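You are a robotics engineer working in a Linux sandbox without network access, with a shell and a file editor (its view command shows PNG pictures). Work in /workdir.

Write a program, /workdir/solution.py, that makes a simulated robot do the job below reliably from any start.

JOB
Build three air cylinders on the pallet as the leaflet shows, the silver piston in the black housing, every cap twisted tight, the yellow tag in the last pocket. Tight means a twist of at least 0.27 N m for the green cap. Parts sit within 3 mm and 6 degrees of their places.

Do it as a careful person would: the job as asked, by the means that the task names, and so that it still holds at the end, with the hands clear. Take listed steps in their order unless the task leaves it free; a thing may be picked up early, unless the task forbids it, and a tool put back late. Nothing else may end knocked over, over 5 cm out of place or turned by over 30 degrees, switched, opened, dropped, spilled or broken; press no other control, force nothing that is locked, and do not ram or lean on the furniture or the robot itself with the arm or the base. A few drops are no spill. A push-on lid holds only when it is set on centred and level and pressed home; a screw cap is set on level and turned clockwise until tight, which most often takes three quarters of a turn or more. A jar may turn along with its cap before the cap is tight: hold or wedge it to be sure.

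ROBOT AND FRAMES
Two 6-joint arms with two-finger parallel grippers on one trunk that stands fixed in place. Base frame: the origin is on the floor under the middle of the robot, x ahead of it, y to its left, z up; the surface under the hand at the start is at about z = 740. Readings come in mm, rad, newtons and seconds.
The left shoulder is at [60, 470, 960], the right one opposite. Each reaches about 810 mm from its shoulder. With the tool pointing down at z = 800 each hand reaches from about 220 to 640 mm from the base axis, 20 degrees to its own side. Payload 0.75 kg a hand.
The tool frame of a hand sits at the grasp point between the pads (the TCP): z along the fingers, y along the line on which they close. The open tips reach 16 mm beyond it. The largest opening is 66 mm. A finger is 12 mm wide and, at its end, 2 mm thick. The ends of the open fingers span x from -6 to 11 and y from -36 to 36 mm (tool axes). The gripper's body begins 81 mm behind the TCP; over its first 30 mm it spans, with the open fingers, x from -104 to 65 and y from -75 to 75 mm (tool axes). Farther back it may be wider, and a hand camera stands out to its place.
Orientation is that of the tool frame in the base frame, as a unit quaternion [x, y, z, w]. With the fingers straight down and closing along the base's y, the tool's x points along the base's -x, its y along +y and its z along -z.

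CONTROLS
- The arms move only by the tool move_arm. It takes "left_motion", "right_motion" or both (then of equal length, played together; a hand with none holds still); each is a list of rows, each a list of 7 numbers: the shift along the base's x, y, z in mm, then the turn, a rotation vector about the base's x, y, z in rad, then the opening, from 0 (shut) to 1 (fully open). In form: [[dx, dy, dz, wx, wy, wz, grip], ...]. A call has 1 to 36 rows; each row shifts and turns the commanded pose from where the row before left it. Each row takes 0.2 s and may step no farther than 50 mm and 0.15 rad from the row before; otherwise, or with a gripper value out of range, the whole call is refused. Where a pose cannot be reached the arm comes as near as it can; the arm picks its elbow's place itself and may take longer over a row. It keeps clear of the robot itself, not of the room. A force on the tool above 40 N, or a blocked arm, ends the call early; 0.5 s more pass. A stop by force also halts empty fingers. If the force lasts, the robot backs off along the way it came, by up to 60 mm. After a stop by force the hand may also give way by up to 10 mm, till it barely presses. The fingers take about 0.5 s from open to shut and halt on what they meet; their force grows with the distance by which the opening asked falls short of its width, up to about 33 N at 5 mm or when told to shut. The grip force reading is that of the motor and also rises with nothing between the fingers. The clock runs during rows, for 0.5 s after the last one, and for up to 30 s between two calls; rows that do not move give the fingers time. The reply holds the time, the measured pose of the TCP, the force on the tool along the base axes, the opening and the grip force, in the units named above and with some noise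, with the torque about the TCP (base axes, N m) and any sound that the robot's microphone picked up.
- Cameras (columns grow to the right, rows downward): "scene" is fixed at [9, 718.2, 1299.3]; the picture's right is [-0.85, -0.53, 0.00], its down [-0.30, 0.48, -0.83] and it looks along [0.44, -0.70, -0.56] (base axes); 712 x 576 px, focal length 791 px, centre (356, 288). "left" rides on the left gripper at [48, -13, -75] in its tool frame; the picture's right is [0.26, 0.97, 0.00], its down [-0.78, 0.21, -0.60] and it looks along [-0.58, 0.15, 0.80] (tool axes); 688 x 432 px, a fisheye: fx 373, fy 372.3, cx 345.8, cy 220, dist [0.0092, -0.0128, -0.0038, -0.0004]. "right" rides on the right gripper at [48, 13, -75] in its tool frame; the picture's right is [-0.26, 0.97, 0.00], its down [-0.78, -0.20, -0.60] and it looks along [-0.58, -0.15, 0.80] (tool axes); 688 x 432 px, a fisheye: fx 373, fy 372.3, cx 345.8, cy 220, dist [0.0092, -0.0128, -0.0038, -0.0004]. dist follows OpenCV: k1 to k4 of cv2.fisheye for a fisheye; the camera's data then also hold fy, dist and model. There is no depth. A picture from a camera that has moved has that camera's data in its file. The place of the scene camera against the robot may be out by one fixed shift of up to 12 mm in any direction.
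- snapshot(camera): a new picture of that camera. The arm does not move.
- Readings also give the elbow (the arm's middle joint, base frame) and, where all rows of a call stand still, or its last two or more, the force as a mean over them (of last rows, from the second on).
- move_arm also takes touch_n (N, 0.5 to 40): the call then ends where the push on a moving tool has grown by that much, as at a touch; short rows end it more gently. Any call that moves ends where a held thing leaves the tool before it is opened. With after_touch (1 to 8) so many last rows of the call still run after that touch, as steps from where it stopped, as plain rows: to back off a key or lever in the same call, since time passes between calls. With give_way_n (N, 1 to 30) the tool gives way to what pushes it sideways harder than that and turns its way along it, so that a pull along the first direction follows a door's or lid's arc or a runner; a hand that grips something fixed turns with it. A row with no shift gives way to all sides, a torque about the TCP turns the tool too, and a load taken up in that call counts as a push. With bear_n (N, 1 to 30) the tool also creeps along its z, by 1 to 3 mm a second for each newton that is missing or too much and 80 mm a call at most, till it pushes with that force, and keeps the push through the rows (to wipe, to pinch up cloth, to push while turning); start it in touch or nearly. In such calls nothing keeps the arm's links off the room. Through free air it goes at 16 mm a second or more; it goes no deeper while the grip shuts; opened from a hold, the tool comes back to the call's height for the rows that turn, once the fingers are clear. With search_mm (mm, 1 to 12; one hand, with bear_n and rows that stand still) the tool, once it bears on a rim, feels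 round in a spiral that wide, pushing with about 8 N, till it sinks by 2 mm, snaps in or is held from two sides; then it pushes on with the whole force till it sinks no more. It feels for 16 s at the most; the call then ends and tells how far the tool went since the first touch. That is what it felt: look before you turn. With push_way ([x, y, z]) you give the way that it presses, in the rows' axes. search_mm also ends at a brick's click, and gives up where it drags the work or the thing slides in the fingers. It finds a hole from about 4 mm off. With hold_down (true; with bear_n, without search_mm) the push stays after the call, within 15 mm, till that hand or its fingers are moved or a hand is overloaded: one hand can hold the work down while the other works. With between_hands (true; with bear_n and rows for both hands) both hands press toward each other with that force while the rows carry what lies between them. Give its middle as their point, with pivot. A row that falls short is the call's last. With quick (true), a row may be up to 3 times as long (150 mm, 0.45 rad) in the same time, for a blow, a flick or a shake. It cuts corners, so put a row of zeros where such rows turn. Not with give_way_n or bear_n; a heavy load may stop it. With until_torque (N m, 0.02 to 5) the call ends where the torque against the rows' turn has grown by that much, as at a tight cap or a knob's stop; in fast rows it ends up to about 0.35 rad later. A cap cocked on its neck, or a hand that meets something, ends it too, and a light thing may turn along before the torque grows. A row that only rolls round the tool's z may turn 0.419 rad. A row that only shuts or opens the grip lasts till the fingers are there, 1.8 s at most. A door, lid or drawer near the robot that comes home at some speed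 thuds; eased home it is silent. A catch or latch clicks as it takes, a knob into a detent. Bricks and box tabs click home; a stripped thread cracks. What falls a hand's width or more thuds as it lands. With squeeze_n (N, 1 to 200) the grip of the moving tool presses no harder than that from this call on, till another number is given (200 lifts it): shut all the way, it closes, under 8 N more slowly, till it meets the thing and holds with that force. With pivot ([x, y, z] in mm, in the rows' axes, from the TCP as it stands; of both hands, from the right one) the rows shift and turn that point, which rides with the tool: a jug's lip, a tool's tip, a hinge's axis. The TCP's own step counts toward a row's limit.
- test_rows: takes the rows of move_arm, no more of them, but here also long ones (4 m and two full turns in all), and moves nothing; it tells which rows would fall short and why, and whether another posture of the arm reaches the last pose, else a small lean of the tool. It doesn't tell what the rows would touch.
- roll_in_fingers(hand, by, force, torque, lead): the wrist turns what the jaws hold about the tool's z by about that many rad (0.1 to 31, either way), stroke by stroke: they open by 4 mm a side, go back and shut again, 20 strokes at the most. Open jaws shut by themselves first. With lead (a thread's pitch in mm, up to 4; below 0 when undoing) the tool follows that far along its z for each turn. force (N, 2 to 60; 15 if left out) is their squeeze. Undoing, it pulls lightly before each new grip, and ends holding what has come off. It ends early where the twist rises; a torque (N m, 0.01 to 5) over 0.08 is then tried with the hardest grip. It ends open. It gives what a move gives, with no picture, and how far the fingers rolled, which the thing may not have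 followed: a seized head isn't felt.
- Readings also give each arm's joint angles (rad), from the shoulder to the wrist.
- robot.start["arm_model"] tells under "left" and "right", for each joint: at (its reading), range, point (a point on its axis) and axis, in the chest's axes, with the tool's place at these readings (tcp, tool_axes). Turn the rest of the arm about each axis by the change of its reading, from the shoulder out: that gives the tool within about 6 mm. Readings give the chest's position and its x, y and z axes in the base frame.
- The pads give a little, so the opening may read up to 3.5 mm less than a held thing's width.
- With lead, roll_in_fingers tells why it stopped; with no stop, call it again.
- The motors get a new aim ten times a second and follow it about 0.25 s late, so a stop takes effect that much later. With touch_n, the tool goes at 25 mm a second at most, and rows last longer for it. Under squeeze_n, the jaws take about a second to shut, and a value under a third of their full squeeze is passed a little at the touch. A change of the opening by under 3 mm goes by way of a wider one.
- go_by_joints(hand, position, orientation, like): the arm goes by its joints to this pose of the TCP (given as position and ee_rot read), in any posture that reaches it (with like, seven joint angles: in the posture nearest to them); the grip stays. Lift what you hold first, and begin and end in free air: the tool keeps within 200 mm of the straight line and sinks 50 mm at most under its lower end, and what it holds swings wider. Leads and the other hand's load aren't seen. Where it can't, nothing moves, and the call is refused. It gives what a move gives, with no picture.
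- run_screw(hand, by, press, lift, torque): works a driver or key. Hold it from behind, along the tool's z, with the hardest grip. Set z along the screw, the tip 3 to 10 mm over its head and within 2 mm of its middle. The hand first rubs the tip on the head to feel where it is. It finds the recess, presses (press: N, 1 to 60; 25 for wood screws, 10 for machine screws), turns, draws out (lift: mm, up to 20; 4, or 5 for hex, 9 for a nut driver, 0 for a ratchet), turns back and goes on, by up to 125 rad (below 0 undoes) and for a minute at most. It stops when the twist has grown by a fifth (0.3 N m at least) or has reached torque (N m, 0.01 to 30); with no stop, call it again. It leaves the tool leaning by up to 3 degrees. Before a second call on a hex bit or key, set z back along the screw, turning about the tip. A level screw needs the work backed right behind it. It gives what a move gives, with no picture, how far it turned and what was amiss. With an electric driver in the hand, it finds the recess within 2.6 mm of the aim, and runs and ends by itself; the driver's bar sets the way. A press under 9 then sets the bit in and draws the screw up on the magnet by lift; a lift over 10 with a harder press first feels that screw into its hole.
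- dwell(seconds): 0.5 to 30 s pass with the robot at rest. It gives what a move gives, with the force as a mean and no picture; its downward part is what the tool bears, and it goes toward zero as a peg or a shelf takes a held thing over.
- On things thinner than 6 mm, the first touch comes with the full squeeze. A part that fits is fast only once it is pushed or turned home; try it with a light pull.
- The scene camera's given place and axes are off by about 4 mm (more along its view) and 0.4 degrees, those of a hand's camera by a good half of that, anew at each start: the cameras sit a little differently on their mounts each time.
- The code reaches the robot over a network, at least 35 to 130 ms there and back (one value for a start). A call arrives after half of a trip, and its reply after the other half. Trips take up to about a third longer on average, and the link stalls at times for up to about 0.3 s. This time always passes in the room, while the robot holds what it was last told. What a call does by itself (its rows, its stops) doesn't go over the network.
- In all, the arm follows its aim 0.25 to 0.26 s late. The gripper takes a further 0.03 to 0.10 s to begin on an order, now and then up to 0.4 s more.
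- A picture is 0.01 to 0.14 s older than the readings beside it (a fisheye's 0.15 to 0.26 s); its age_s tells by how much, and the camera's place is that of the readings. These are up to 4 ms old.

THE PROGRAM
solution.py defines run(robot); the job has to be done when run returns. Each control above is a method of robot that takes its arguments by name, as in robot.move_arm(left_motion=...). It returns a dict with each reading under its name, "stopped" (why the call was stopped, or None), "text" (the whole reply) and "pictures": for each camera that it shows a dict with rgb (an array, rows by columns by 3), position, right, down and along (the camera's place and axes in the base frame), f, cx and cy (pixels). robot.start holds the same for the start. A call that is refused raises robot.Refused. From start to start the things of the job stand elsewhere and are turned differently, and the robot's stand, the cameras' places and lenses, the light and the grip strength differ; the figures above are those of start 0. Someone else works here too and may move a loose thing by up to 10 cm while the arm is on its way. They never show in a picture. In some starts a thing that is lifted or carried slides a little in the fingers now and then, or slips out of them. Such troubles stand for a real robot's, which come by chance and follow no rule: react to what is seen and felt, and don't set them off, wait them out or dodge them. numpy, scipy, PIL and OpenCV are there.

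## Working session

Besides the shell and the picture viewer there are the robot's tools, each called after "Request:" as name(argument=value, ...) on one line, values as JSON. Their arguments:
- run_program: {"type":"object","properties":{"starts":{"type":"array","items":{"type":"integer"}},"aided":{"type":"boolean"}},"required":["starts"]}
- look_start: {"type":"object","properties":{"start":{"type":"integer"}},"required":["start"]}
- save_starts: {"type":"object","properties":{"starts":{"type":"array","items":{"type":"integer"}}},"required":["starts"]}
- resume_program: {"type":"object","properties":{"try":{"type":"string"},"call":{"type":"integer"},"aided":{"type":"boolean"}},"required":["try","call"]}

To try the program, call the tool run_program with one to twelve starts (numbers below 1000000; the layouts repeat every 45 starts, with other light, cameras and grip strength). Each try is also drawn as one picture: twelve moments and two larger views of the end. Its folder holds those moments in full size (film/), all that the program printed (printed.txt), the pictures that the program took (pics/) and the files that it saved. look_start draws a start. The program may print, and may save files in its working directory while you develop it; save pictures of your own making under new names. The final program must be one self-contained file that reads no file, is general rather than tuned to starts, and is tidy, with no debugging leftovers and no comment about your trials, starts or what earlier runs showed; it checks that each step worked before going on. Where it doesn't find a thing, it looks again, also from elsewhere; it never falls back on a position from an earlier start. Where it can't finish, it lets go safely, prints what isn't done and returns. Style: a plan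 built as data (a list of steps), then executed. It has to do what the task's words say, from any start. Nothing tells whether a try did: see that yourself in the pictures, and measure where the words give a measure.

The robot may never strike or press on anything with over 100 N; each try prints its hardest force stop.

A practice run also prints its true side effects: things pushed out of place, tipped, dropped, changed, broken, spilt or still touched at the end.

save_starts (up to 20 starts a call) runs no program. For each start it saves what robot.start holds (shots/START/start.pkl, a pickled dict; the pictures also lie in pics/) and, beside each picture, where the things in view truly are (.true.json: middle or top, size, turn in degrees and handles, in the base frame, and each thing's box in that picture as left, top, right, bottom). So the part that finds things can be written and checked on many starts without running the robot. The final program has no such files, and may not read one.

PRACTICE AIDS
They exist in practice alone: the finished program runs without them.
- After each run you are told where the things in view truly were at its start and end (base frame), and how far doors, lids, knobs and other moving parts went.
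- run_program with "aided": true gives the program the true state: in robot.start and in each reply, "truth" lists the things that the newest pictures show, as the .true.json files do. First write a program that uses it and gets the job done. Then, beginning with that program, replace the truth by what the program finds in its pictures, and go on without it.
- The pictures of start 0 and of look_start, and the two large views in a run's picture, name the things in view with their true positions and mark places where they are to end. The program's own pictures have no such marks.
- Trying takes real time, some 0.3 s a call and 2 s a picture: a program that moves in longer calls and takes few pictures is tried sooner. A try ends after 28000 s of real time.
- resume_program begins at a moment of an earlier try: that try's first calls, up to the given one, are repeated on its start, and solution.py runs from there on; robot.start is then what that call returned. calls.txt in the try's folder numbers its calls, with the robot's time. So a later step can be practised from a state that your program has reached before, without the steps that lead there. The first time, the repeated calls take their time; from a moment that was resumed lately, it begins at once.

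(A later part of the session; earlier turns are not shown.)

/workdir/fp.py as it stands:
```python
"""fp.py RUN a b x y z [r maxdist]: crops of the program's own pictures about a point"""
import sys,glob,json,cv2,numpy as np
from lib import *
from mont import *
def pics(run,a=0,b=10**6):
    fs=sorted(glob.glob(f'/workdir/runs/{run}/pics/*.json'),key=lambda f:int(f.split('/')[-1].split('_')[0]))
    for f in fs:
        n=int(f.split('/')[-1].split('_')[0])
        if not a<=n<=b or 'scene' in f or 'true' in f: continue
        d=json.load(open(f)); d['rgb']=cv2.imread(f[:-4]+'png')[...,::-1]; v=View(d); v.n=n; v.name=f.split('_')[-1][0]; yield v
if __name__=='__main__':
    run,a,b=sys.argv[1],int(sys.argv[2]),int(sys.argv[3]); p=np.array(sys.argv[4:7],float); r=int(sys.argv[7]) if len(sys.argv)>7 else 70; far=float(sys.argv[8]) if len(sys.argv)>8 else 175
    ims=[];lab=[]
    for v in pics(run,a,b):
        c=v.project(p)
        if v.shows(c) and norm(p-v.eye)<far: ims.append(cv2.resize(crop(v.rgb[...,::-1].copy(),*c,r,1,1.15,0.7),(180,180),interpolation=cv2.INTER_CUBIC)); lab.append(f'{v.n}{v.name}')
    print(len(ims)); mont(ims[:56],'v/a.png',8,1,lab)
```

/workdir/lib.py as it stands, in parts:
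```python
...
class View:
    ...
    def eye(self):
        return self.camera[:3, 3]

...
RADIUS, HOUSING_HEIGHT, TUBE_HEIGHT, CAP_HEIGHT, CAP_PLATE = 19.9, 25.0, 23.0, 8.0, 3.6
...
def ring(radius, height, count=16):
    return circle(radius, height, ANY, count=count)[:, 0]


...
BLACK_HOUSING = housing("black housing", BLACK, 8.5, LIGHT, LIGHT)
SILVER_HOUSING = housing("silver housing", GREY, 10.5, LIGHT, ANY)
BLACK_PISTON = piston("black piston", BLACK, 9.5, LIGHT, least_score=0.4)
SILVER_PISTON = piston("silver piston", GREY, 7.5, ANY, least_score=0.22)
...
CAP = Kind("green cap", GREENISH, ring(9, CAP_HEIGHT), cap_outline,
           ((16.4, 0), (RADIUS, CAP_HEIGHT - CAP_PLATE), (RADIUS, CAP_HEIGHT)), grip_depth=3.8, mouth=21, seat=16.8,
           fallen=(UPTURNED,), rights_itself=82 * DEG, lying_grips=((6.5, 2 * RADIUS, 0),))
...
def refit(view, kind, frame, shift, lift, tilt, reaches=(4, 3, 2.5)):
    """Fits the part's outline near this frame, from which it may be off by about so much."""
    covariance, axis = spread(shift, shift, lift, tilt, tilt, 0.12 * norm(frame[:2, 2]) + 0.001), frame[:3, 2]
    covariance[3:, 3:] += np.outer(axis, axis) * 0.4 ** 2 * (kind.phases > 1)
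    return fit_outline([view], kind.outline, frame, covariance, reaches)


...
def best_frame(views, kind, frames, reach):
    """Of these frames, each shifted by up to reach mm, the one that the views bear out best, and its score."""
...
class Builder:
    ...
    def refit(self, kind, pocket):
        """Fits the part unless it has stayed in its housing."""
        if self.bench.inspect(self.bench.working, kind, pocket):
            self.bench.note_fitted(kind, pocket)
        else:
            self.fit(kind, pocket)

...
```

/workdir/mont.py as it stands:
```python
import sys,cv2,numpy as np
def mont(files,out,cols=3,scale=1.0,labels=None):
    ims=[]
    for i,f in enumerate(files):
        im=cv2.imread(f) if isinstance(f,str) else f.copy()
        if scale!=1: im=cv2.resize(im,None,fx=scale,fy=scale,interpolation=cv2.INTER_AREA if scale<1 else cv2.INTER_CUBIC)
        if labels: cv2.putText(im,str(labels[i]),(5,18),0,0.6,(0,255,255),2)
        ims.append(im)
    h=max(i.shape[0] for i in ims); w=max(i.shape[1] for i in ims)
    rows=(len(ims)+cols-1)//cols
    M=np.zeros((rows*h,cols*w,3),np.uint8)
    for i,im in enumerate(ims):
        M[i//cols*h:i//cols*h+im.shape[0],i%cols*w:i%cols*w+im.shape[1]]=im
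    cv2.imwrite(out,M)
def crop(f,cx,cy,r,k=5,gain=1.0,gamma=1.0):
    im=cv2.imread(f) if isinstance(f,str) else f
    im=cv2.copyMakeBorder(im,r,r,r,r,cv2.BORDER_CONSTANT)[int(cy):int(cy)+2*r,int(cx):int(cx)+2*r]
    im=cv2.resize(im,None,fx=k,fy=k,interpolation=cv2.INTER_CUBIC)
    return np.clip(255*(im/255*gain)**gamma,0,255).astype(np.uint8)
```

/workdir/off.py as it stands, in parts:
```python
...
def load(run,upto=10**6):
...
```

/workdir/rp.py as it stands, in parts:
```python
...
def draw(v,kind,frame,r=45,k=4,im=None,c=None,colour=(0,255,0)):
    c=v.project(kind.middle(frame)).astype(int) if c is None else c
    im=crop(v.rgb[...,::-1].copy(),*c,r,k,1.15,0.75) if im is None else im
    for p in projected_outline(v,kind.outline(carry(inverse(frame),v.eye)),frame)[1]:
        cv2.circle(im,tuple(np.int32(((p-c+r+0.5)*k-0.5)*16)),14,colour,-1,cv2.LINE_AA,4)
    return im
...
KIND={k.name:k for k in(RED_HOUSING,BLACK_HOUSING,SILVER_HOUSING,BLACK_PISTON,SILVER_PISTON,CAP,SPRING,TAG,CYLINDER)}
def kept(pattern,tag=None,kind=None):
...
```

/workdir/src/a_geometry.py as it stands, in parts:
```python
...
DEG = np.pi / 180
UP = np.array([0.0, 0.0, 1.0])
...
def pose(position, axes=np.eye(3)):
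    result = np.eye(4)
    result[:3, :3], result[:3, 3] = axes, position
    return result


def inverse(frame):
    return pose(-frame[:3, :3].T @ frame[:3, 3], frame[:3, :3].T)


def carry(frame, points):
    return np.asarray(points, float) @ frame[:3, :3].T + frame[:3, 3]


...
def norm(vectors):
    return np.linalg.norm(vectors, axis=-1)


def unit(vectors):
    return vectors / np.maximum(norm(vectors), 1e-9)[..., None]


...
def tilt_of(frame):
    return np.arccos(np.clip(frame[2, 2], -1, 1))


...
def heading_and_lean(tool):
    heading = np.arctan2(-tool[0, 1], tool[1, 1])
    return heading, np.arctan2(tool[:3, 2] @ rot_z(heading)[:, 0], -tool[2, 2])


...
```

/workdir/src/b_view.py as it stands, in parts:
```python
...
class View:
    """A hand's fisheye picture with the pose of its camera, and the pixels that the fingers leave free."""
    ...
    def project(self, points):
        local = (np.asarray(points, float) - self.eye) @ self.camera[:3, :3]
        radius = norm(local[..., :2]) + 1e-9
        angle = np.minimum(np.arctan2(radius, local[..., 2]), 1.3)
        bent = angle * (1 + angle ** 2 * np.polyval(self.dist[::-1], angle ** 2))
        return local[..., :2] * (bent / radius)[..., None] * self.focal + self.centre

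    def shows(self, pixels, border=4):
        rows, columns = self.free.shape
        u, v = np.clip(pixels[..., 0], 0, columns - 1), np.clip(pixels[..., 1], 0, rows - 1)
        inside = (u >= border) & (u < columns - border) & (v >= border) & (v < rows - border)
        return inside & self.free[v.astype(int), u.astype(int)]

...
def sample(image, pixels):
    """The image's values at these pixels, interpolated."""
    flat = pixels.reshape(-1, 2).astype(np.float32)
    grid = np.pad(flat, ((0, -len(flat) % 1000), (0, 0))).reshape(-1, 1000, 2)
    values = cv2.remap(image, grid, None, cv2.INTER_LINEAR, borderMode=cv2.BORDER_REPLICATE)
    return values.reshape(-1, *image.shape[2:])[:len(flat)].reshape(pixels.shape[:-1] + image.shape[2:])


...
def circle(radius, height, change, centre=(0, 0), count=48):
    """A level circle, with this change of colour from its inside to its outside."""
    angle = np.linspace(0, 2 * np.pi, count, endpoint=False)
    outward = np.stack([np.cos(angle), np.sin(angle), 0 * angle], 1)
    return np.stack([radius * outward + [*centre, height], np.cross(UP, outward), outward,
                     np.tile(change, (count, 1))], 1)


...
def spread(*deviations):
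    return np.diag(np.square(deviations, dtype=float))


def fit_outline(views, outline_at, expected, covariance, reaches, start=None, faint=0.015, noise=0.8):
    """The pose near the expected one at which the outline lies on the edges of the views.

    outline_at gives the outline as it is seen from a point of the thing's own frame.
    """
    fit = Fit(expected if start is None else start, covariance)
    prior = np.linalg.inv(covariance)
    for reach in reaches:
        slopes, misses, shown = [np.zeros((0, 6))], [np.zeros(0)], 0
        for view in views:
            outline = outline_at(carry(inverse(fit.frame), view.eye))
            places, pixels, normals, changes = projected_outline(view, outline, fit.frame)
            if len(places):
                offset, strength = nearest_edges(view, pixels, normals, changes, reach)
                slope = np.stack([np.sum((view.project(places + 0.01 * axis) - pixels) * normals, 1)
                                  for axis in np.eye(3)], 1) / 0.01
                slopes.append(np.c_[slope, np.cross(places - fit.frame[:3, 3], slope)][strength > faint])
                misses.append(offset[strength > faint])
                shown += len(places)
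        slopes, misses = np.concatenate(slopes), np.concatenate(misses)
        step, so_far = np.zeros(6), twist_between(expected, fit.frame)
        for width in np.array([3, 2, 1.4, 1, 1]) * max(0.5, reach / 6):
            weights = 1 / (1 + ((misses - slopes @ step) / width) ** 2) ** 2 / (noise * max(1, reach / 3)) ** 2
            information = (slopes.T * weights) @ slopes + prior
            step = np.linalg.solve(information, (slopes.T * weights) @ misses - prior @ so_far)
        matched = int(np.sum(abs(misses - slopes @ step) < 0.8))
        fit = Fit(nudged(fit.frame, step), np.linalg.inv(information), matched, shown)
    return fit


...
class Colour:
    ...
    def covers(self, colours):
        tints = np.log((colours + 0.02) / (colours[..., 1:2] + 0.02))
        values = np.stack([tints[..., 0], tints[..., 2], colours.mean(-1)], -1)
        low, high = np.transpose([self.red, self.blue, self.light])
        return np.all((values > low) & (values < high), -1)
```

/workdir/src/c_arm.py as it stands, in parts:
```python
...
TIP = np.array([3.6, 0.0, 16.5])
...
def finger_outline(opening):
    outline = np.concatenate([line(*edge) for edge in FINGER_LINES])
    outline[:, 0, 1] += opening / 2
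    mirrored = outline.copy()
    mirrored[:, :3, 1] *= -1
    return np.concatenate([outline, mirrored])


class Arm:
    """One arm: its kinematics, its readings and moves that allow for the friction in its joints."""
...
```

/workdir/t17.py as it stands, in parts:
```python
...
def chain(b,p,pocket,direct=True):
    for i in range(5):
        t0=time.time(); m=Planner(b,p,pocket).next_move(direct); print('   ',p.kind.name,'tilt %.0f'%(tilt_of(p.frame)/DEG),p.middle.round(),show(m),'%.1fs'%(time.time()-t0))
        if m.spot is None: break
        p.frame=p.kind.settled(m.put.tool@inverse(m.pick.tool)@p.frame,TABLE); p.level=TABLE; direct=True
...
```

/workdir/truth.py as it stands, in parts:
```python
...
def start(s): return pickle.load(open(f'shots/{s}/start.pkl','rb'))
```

View /workdir/v/a.png

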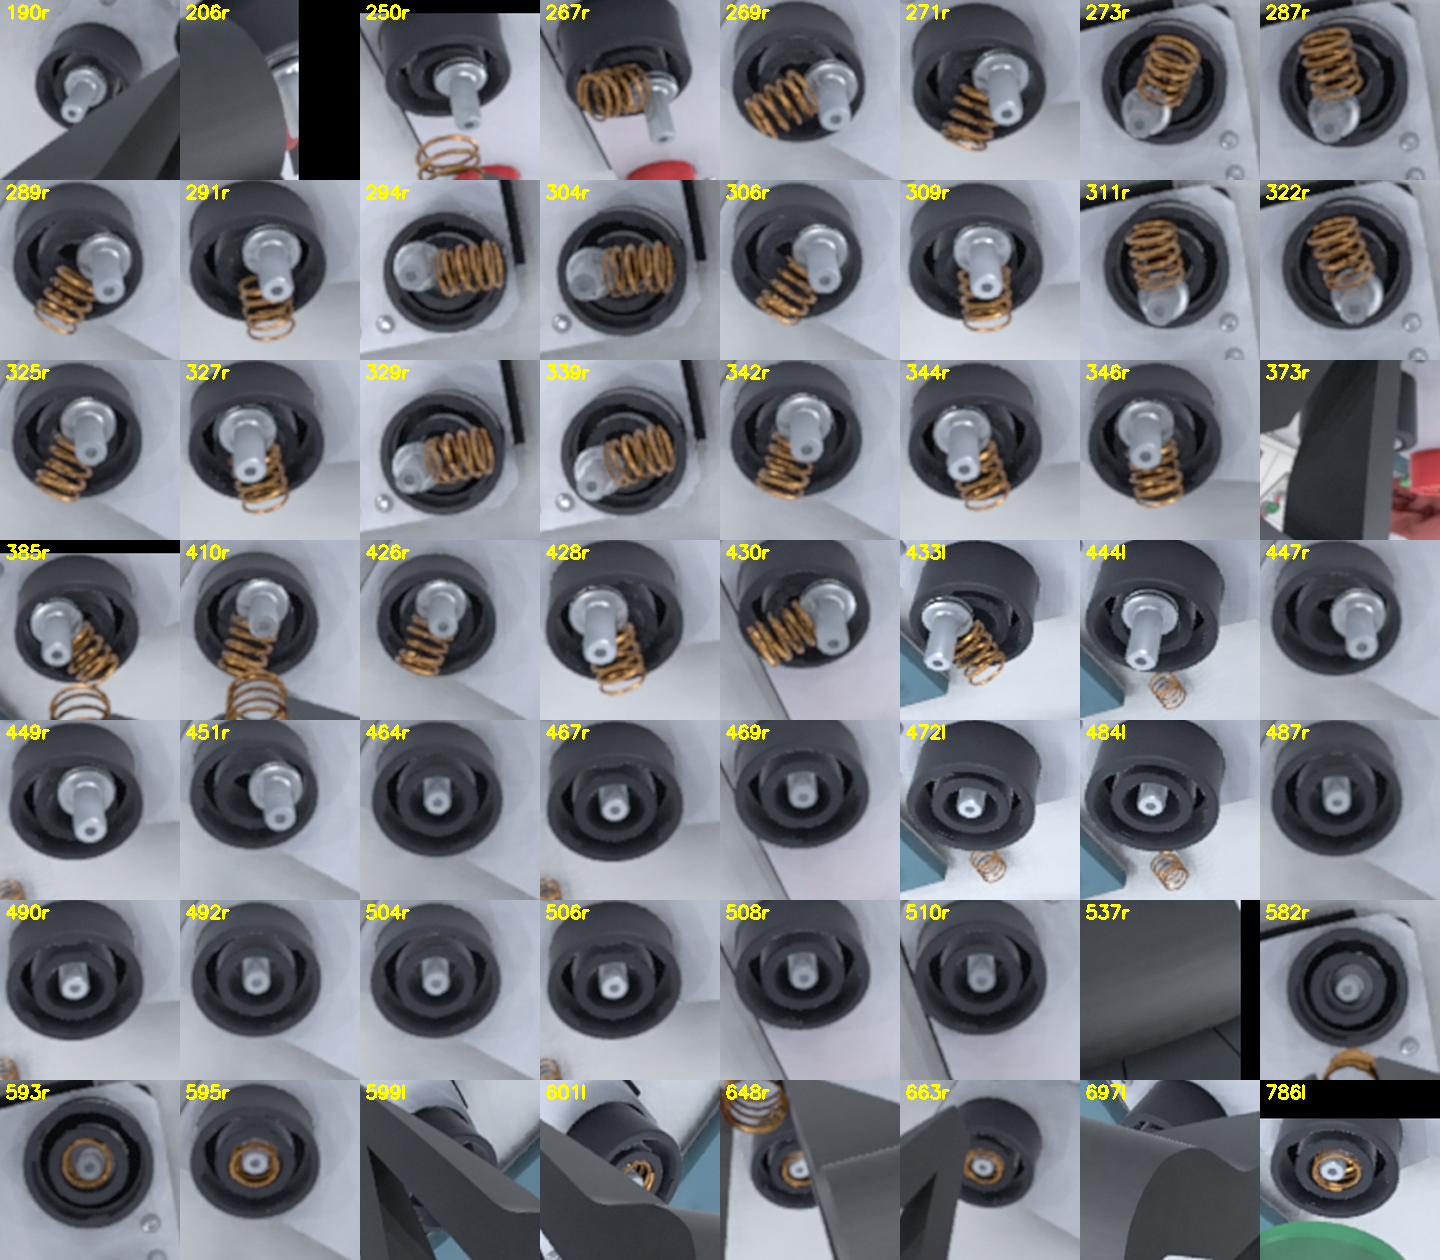

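```bash
cd /workdir && ls runs/046_start1011/pics | grep png | sort -n | awk -F_ '$1>=120 && $1<=195' | tr '\n' ' '; python - <<'EOF'
from fp import *
V=[v for v in pics('046_start1011',140,195)]
mont([v.rgb[...,::-1] for v in V],'v/a.png',3,0.75,[v.n for v in V])
EOF
ls -la runs/*/kept.pkl | wc -l
```

```text
127_right.png 129_right.png 132_right.png 141_right.png 155_right.png 157_right.png 160_right.png 170_right.png 179_right.png 182_right.png 184_right.png 190_right.png 77
```

View /workdir/v/a.png

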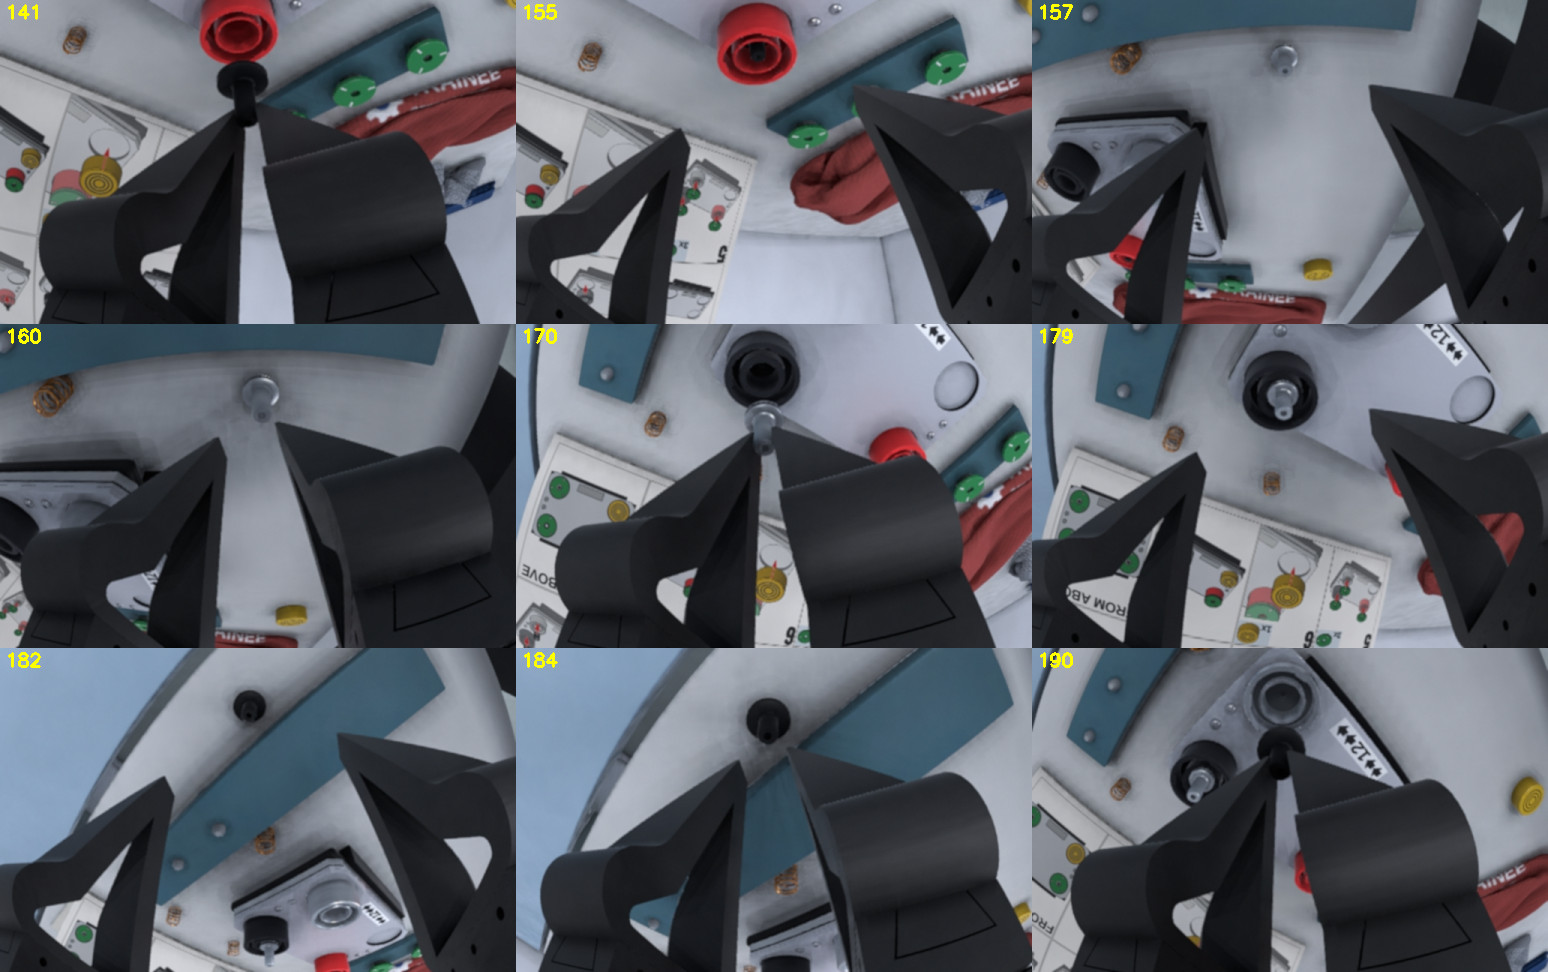

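```bash
cd /workdir && cat > t33.py <<'EOF'
from rp import *
from fp import pics
rows=[]
for v in kept('*',('check',),('black piston','silver piston')):
    e=v.k['expected'][:3,3]; t=[t for t in v.truth or [] if 'piston' in t['name'] and 'holder' not in t['name'] and norm(np.subtract(t['centre'],e)[:2])<20]
    rows.append((v.run,v.n,v.k['kind'],v.k['outer'],t[0]['centre'][2] if t else -1,v.k['frame'],v.camera,cv2.imencode('.png',v.rgb)[1],np.packbits(v.free),v.focal,v.centre,v.dist))
pickle.dump(rows,open('pist.pkl','wb'))
import collections
print(collections.Counter((r[2],r[3],r[4]) for r in rows))
print([(r[0],r[1],r[2],r[4]) for r in rows if r[4]!=784])
EOF
python t33.py
```

```text
Counter({('black piston', 'red housing', 784.0): 67, ('silver piston', 'black housing', 784.0): 63, ('black piston', 'silver housing', 784.0): 62})
[]
```

```bash
cd /workdir && cat > t34.py <<'EOF'
from rp import *
from fp import pics
def views(f='pist.pkl'):
    for run,n,kind,outer,z,frame,c,png,free,focal,centre,dist in pickle.load(open(f,'rb')):
        rgb=cv2.imdecode(png,1)
        v=View(dict(rgb=rgb,right=c[:3,0],down=c[:3,1],along=c[:3,2],position=c[:3,3],f=focal[0],fy=focal[1],cx=centre[0],cy=centre[1],dist=dist))
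        v.free=np.unpackbits(free).reshape(rgb.shape[:2]).astype(bool); yield run,n,KIND[kind],KIND[outer],z,frame,v
def stuck():
    for n in(179,190,250,444,447,449,451,464,467,469,582):
        v=next(pics('046_start1011',n,n)); best=None
        s,f=best_frame([v],BLACK_HOUSING,[pose([464,-50,771+h]) for h in(-12,-8,-4,0,4,8,12)],28)
        fit=refit(v,BLACK_HOUSING,f,3,5,0.06,(8,6,4,3,2.5))
        yield '1011',n,SILVER_PISTON,BLACK_HOUSING,804 if n<460 else 784,fit.frame,v
def perched(v,kind,frame):
    return best_frame([v],kind,[frame@pose(UP*TUBE_HEIGHT)],10)
if __name__=='__main__':
    import collections
    S=collections.defaultdict(list); ims=[];lab=[]
    for run,n,kind,outer,z,frame,v in itertools.chain(stuck(),views()):
        s,f=perched(v,kind,frame); e=carry(inverse(frame),v.eye)-23*UP; ang=np.degrees(np.arccos(unit(e)[2]))
        if run=='1011': print(n,z,'%.2f %.0f'%(s,ang))
        S[outer.name,z].append((round(s,2),round(ang),run[:3]+run[9:],draw(v,kind,f,60,2)))
    for k,r in S.items():
        r.sort(key=lambda x:-x[0]); print(k,[(float(x[0]),x[1]) for x in r[:14]],'angles',min(x[1] for x in r),max(x[1] for x in r))
        ims+=[x[3] for x in r[:6]]; lab+=['%s %.2f'%(x[2],x[0]) for x in r[:6]]
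    mont(ims,'v/a.png',6,1,lab)
EOF
python t34.py
```

```text
179 804 0.47 29
190 804 0.40 36
250 804 0.47 49
444 804 0.54 46
447 804 0.42 30
449 804 0.40 36
451 804 0.44 29
464 784 0.23 29
467 784 0.16 37
469 784 0.19 35
582 784 0.49 7
('black housing', 804) [(0.5400000214576721, 46), (0.4699999988079071, 29), (0.4699999988079071, 49), (0.4399999976158142, 29), (0.41999998688697815, 30), (0.4000000059604645, 36), (0.4000000059604645, 36)] angles 29 49
('black housing', 784) [(0.49000000953674316, 7), (0.44999998807907104, 13), (0.4399999976158142, 13), (0.41999998688697815, 14), (0.38999998569488525, 20), (0.3799999952316284, 19), (0.3799999952316284, 23), (0.3799999952316284, 20), (0.3799999952316284, 12), (0.3700000047683716, 11), (0.36000001430511475, 19), (0.36000001430511475, 22), (0.36000001430511475, 20), (0.36000001430511475, 19)] angles 7 50
('red housing', 784.0) [(0.6399999856948853, 4), (0.6200000047683716, 6), (0.6100000143051147, 9), (0.5699999928474426, 5), (0.5699999928474426, 11), (0.5299999713897705, 6), (0.5199999809265137, 12), (0.47999998927116394, 12), (0.47999998927116394, 11), (0.4099999964237213, 20), (0.33000001311302185, 19), (0.33000001311302185, 13), (0.30000001192092896, 18), (0.28999999165534973, 20)] angles 4 56
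('silver housing', 784.0) [(0.6600000262260437, 10), (0.6499999761581421, 11), (0.6399999856948853, 11), (0.6399999856948853, 11), (0.6299999952316284, 11), (0.6200000047683716, 9), (0.6200000047683716, 17), (0.6200000047683716, 10), (0.6100000143051147, 15), (0.4699999988079071, 19), (0.4699999988079071, 20), (0.4699999988079071, 20), (0.46000000834465027, 20), (0.46000000834465027, 19)] angles 9 52
```

View /workdir/v/a.png

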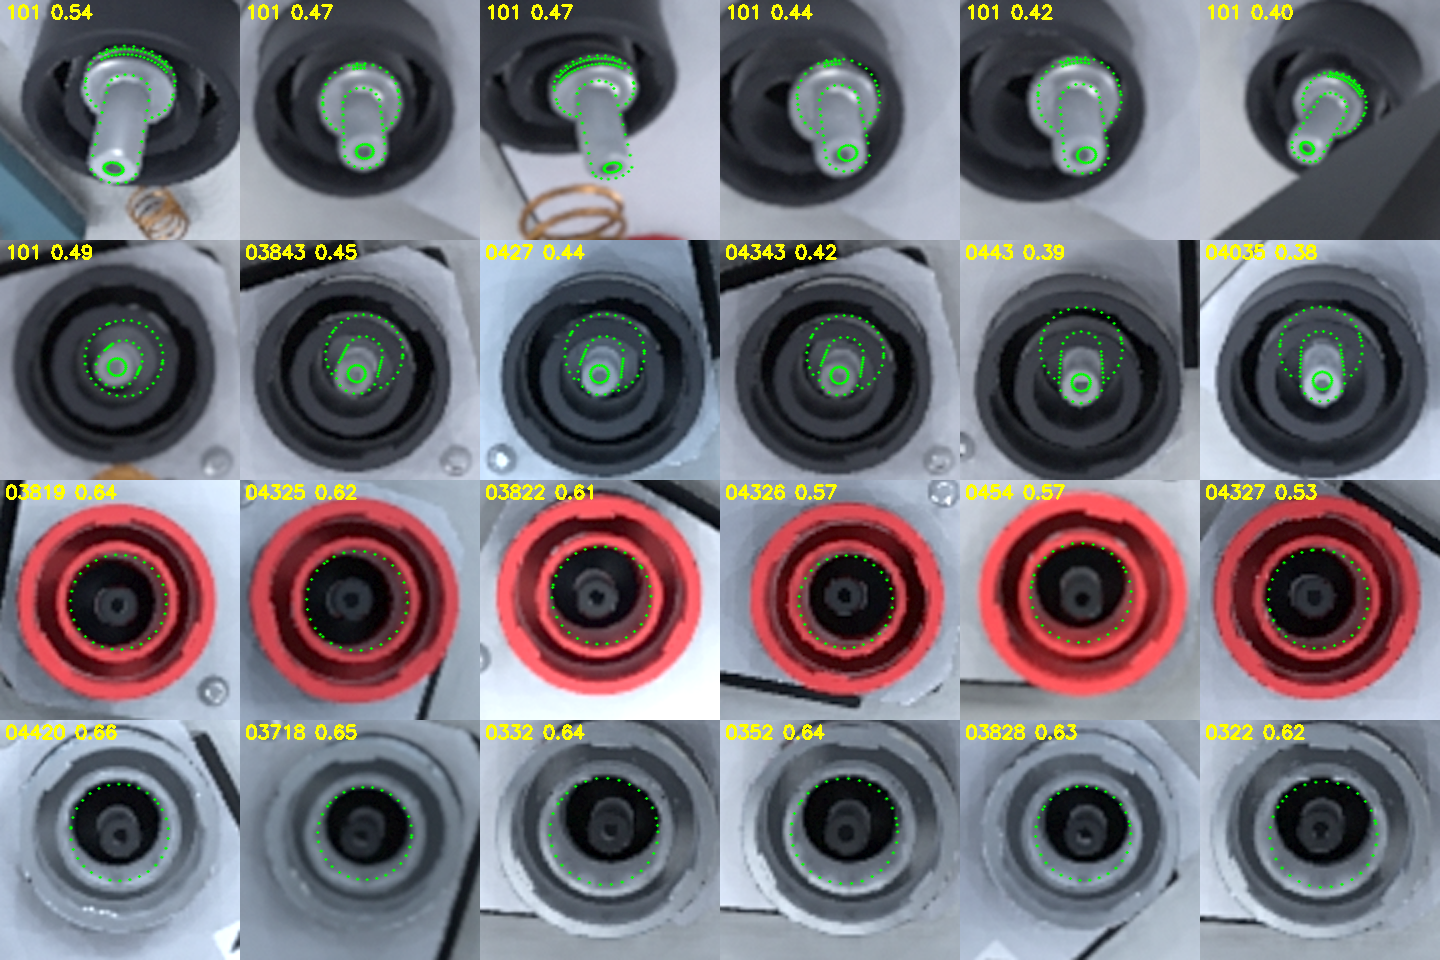

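```bash
cd /workdir && cat > t35.py <<'EOF'
from t34 import *
import collections,sys
def stat(v,kind,frame):
    px=v.project(carry(frame,ring((kind.radius+1+12.35)/2,TUBE_HEIGHT,72))); px=px[v.shows(px)]
    c=sample(v.colour,px); l=np.log(c.mean(1)+0.02); d=abs(l-np.median(l))*kind.colour.covers(c)
    return np.sort(d)[-4],px
S=collections.defaultdict(list); ims=[];lab=[]
for run,n,kind,outer,z,frame,v in itertools.chain(stuck(),*[views(f) for f in sys.argv[1:]]):
    s,px=stat(v,kind,frame); c=v.project(carry(frame,23*UP)).astype(int); im=crop(v.rgb[...,::-1].copy(),*c,60,2,1.15,0.75)
    for p in px: cv2.circle(im,tuple(np.int32(((p-c+60.5)*2-0.5)*16)),10,(0,255,0),-1,cv2.LINE_AA,4)
    S[outer.name,z>790].append((round(float(s),2),run[:3]+run[9:],im))
for k,r in S.items():
    r.sort(key=lambda x:x[0]*(1 if k[1] else -1)); print(k,len(r),[x[0] for x in r[:14]])
    ims+=[x[2] for x in r[:6]]; lab+=['%s %.2f'%(x[1],x[0]) for x in r[:6]]
mont(ims,'v/a.png',6,1,lab)
EOF
python t35.py pist.pkl
```

```text
('black housing', True) 7 [1.04, 1.17, 1.36, 1.46, 1.48, 1.49, 1.52]
('black housing', False) 67 [0.0, 0.0, 0.0, 0.0, 0.0, 0.0, 0.0, 0.0, 0.0, 0.0, 0.0, 0.0, 0.0, 0.0]
('red housing', False) 67 [0.0, 0.0, 0.0, 0.0, 0.0, 0.0, 0.0, 0.0, 0.0, 0.0, 0.0, 0.0, 0.0, 0.0]
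('silver housing', False) 62 [0.0, 0.0, 0.0, 0.0, 0.0, 0.0, 0.0, 0.0, 0.0, 0.0, 0.0, 0.0, 0.0, 0.0]
```

```bash
cd /workdir && cat > t36.py <<'EOF'
from t34 import *
import collections,sys
S=collections.defaultdict(list)
for run,n,kind,outer,z,frame,v in itertools.chain(stuck(),*[views(f) for f in sys.argv[1:]]):
    row=[]
    for r in (kind.radius+1.3,kind.radius+1.6,(kind.radius+1+12.35)/2):
        px=v.project(carry(frame,ring(r,TUBE_HEIGHT,72))); px=px[v.shows(px)]; c=sample(v.colour,px); row.append(kind.colour.covers(c).sum())
    l=np.sort(c.mean(1)); S[outer.name,z>790].append(row+[l[3],np.median(l),l[-4]])
for k,r in S.items(): r=np.sort(r,0); print(k); print(r[:2]); print(r[-4:])
EOF
python t36.py pist.pkl; ls runs/046_start1005/pics | grep png | sort -n | awk -F_ '$1>=600' | sed 's/ight.png//;s/eft.png//' | tr '\n' ' '; python - <<'EOF'
from fp import *
V=[v for v in pics('046_start1005',625,760)][:20]
mont([v.rgb[...,::-1] for v in V],'v/a.png',4,0.56,[f'{v.n}{v.name}' for v in V])
EOF
```

```text
('black housing', True)
[[30.   30.   27.    0.12  0.16  0.8 ]
 [31.   31.   28.    0.12  0.18  0.86]]
[[42.   40.   30.    0.13  0.19  0.87]
 [45.   43.   31.    0.15  0.21  0.9 ]
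 [47.   43.   33.    0.16  0.27  0.9 ]
 [47.   45.   36.    0.16  0.31  0.9 ]]
('black housing', False)
[[0.   0.   0.   0.13 0.14 0.14]
 [0.   0.   0.   0.14 0.16 0.17]]
[[11.   10.    0.    0.22  0.24  0.25]
 [11.   10.    0.    0.23  0.24  0.26]
 [11.   11.    0.    0.23  0.24  0.26]
 [12.   11.    0.    0.23  0.26  0.27]]
('red housing', False)
[[0.   0.   0.   0.32 0.38 0.44]
 [0.   0.   0.   0.32 0.39 0.44]]
[[0.   0.   0.   0.53 0.6  0.64]
 [0.   0.   0.   0.53 0.6  0.65]
 [0.   0.   0.   0.54 0.61 0.65]
 [0.   0.   0.   0.6  0.66 0.7 ]]
('silver housing', False)
[[0.   0.   0.   0.41 0.55 0.66]
 [0.   0.   0.   0.44 0.61 0.67]]
[[0.   0.   0.   0.71 0.82 0.98]
 [3.   0.   0.   0.78 0.82 1.  ]
 [4.   0.   0.   0.78 0.87 1.03]
 [6.   0.   0.   0.96 1.15 1.37]]
602_l 609_l 620_l 622_l 624_l 631_l 643_l 645_l 647_l 659_r 661_r 669_l 673_l 679_l 686_l 692_l 699_l 705_l 711_l 714_l 719_l 723_l 730_l 733_l 738_l 741_l 747_l 750_l 756_l 762_l 767_l 771_l 777_l 781_l 786_l 789_l 796_l 807_r 809_r 818_l 820_l 828_r 836_r 843_r 851_r 858_r 864_r 867_r 892_r 897_r 905_r 918_r 921_l 923_l 931_l 941_l 943_l 952_l 965_l 
```

View /workdir/v/a.png

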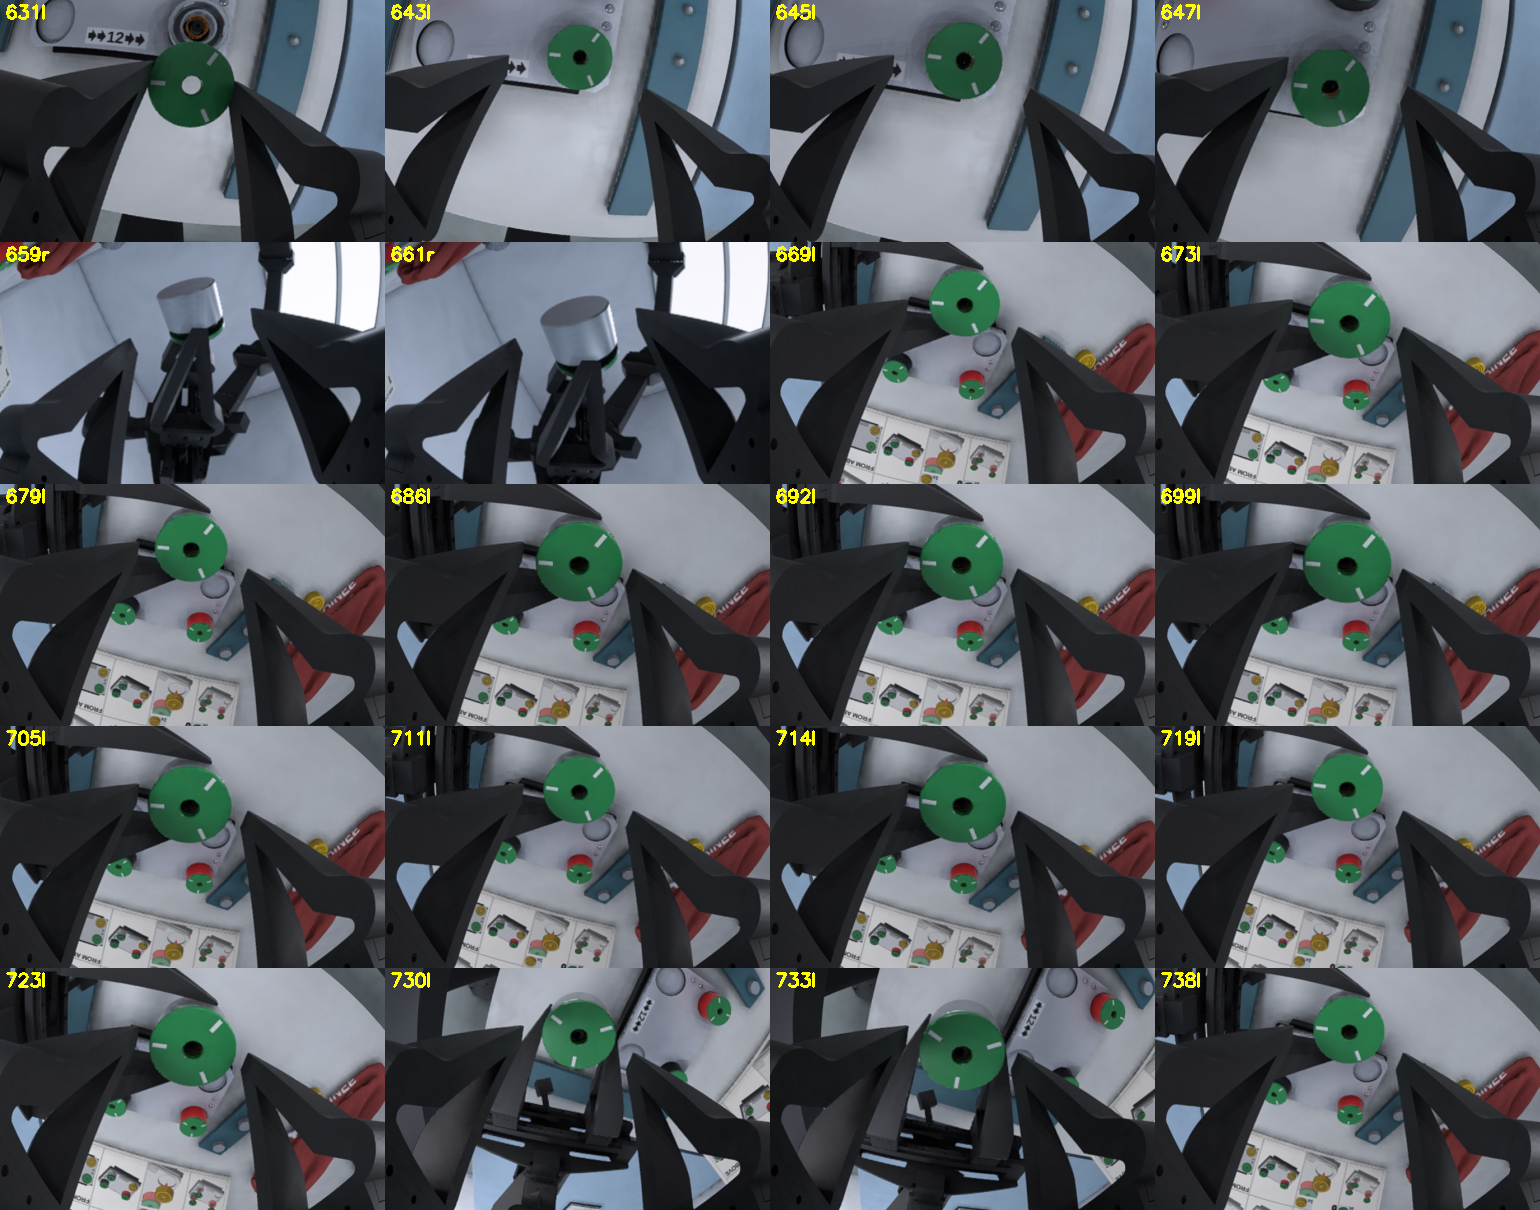

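```bash
cd /workdir && cat > t37.py <<'EOF'
from fp import *
import pickle,types,copy
run='046_start1005'
def mounts(run):
    s=pickle.load(open('shots/0/start.pkl','rb')); out={}
    for name in('left','right'):
        arm=Arm(types.SimpleNamespace(start=s),name); nominal=arm.mount
        V=[v for v in pics(run,1,24) if v.name==name[0]][:5]
        view=copy.copy(V[0]); view.camera=nominal; view.colour=np.max([v.colour for v in V],0)
        fit=fit_outline([view],lambda e:finger_outline(66.1),np.eye(4),spread(3,3,3,.003,.003,.003),(30,20,12,7,4,3),faint=0.12)
        out[name[0]]=nominal,inverse(fit.frame)@nominal,arm; print(name,fit.share,fit.frame[:3,3])
    return out
if __name__=='__main__':
    M=mounts(run)
    for v in pics(run,640,915):
        nominal,mount,arm=M[v.name]; read=v.camera@inverse(nominal); v.camera=read@mount; tip=carry(read,TIP)
        s,f=best_frame([v],CAP,[pose(tip+UP*(h-8)) for h in range(-50,24,2)],16)
        fit=refit(v,CAP,f,1,2,0.08,(6,4,3,2.5)); top=carry(fit.frame,8*UP)
        print(v.n,v.name,'tip',tip,'lean %.0f'%(heading_and_lean(read)[1]/DEG),'%.2f %.2f'%(s,fit.share),'top',top,'rel',top-tip,'tilt %.0f'%(tilt_of(fit.frame)/DEG))
    V=[v for v in pics(run,741,920)][:24]
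    mont([v.rgb[...,::-1] for v in V],'v/a.png',4,0.5,[f'{v.n}{v.name}' for v in V])
EOF
python t37.py
```

```text
left 1.0 [ 5.17 -2.8  -3.25]
right 1.0 [-1.8  -1.06  0.42]
643 l tip [431.46  -0.16 831.42] lean -17 0.72 0.97 top [441.41  -2.83 800.97] rel [  9.96  -2.66 -30.45] tilt 2
645 l tip [433.57  -2.07 811.28] lean -17 0.71 0.99 top [442.13  -1.98 800.85] rel [  8.56   0.09 -10.43] tilt 3
647 l tip [449.85  -7.61 809.45] lean -18 0.71 1.00 top [442.67  -2.5  801.43] rel [-7.18  5.11 -8.02] tilt 4
659 r tip [347.49   5.55 892.82] lean 88 0.01 0.11 top [336.46  -1.28 887.95] rel [-11.03  -6.82  -4.87] tilt 1
661 r tip [345.63  31.33 886.44] lean 88 0.01 0.00 top [347.63  15.33 894.44] rel [  2. -16.   8.] tilt 0
669 l tip [341.88  45.36 946.26] lean -3 0.73 0.99 top [340.8   45.28 922.57] rel [ -1.08  -0.08 -23.68] tilt 5
673 l tip [340.08  45.02 926.34] lean -3 0.71 0.99 top [341.9   46.46 922.95] rel [ 1.82  1.44 -3.39] tilt 4
679 l tip [341.02  47.11 943.25] lean -3 0.74 0.99 top [341.15  45.58 923.54] rel [  0.13  -1.53 -19.71] tilt 5
686 l tip [342.4   45.66 922.19] lean -3 0.72 0.93 top [342.46  46.63 923.33] rel [0.05 0.98 1.13] tilt 4
692 l tip [340.41  46.53 925.77] lean -3 0.73 0.93 top [342.15  46.63 923.27] rel [ 1.75  0.11 -2.5 ] tilt 4
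699 l tip [342.69  46.88 920.14] lean -2 0.72 0.91 top [342.62  46.95 923.15] rel [-0.07  0.07  3.01] tilt 4
705 l tip [340.14  47.08 925.22] lean -3 0.72 0.93 top [342.47  46.5  923.14] rel [ 2.34 -0.57 -2.08] tilt 4
711 l tip [341.3   45.3  945.04] lean -3 0.74 0.99 top [341.28  45.67 923.89] rel [ -0.02   0.37 -21.15] tilt 5
714 l tip [342.93  46.4  922.08] lean -3 0.73 0.95 top [342.71  46.49 923.22] rel [-0.22  0.09  1.14] tilt 5
719 l tip [342.56  46.61 945.91] lean -3 0.74 1.00 top [341.59  45.14 924.31] rel [ -0.97  -1.47 -21.6 ] tilt 4
723 l tip [342.45  46.14 921.73] lean -3 0.71 0.95 top [342.62  46.5  923.62] rel [0.17 0.36 1.89] tilt 5
730 l tip [340.64  46.65 941.03] lean 2 0.74 0.97 top [340.83  45.09 923.98] rel [  0.19  -1.56 -17.05] tilt 3
733 l tip [341.25  47.94 921.19] lean 2 0.72 0.99 top [342.08  45.91 923.91] rel [ 0.83 -2.04  2.72] tilt 3
738 l tip [342.29  45.52 946.  ] lean -3 0.73 1.00 top [341.5   45.23 924.03] rel [ -0.8   -0.3  -21.97] tilt 5
741 l tip [341.93  47.11 922.73] lean -3 0.72 0.99 top [342.64  46.26 923.35] rel [ 0.7  -0.85  0.61] tilt 4
747 l tip [342.14  47.04 944.37] lean 2 0.72 0.99 top [340.79  45.4  924.1 ] rel [ -1.35  -1.64 -20.28] tilt 3
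750 l tip [342.26  46.37 921.36] lean 2 0.69 1.00 top [341.97  46.66 923.82] rel [-0.29  0.3   2.46] tilt 4
756 l tip [340.15  45.89 938.85] lean -3 0.72 0.96 top [341.96  46.29 923.52] rel [  1.82   0.4  -15.33] tilt 5
762 l tip [340.37  45.02 926.43] lean -3 0.72 0.96 top [342.6   46.89 923.43] rel [ 2.22  1.87 -3.01] tilt 5
767 l tip [340.42  45.72 944.85] lean -3 0.74 0.99 top [341.47  45.77 923.51] rel [  1.05   0.05 -21.34] tilt 5
771 l tip [341.97  44.69 921.6 ] lean -3 0.68 0.96 top [342.89  47.13 923.49] rel [0.91 2.44 1.89] tilt 5
777 l tip [342.54  45.45 946.35] lean 3 0.73 0.96 top [341.51  44.22 923.97] rel [ -1.03  -1.23 -22.39] tilt 2
781 l tip [342.53  47.96 920.65] lean 3 0.71 0.99 top [343.05  45.53 923.58] rel [ 0.51 -2.44  2.93] tilt 3
786 l tip [341.51  44.4  947.35] lean -23 0.73 0.99 top [343.56  44.68 926.54] rel [  2.05   0.29 -20.82] tilt 2
789 l tip [342.17  45.91 917.83] lean -23 0.74 0.97 top [345.07  45.99 926.73] rel [2.9  0.08 8.9 ] tilt 4
796 l tip [354.47   4.91 817.99] lean -19 0.73 0.93 top [356.19   6.39 826.79] rel [1.71 1.48 8.8 ] tilt 3
807 r tip [332.11   4.6  809.45] lean 11 0.63 0.80 top [344.43   4.87 762.8 ] rel [ 12.32   0.27 -46.65] tilt 2
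809 r tip [348.92  14.03 774.29] lean 13 0.68 0.51 top [339.14   3.81 770.85] rel [ -9.77 -10.22  -3.44] tilt 7
818 l tip [372.14  -1.21 911.3 ] lean 92 0.02 0.03 top [385.17  14.86 869.04] rel [ 13.03  16.07 -42.25] tilt 0
820 l tip [365.72 -30.96 915.91] lean 92 0.02 0.03 top [379.68 -15.02 874.15] rel [ 13.96  15.94 -41.76] tilt 0
828 r tip [342.41 -51.01 939.4 ] lean -0 0.69 0.96 top [343.52 -51.   926.52] rel [  1.12   0.01 -12.88] tilt 1
836 r tip [343.36 -52.64 922.91] lean -0 0.67 0.91 top [343.14 -51.22 927.2 ] rel [-0.22  1.42  4.29] tilt 1
843 r tip [344.41 -49.61 926.82] lean 0 0.70 0.87 top [343.17 -50.94 927.61] rel [-1.24 -1.33  0.79] tilt 1
851 r tip [342.67 -52.75 923.23] lean -0 0.67 0.92 top [343.25 -51.32 927.82] rel [0.59 1.43 4.59] tilt 1
858 r tip [344.36 -48.76 931.45] lean 0 0.71 0.89 top [343.12 -50.98 928.39] rel [-1.24 -2.21 -3.06] tilt 1
864 r tip [343.8  -51.06 940.89] lean -0 0.67 0.96 top [343.33 -51.23 928.64] rel [ -0.47  -0.17 -12.25] tilt 2
867 r tip [342.37 -51.61 926.23] lean -0 0.67 0.88 top [343.03 -51.12 928.35] rel [0.65 0.49 2.12] tilt 2
892 r tip [342.84 -48.58 942.03] lean 11 0.69 0.95 top [341.36 -50.46 927.13] rel [ -1.48  -1.88 -14.9 ] tilt 2
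897 r tip [343.4  -51.06 911.64] lean 11 0.63 0.89 top [341.45 -51.56 926.9 ] rel [-1.95 -0.5  15.26] tilt 2
905 r tip [446.66   1.94 828.96] lean 11 0.62 0.82 top [445.52   0.36 844.02] rel [-1.14 -1.58 15.05] tilt 1
```

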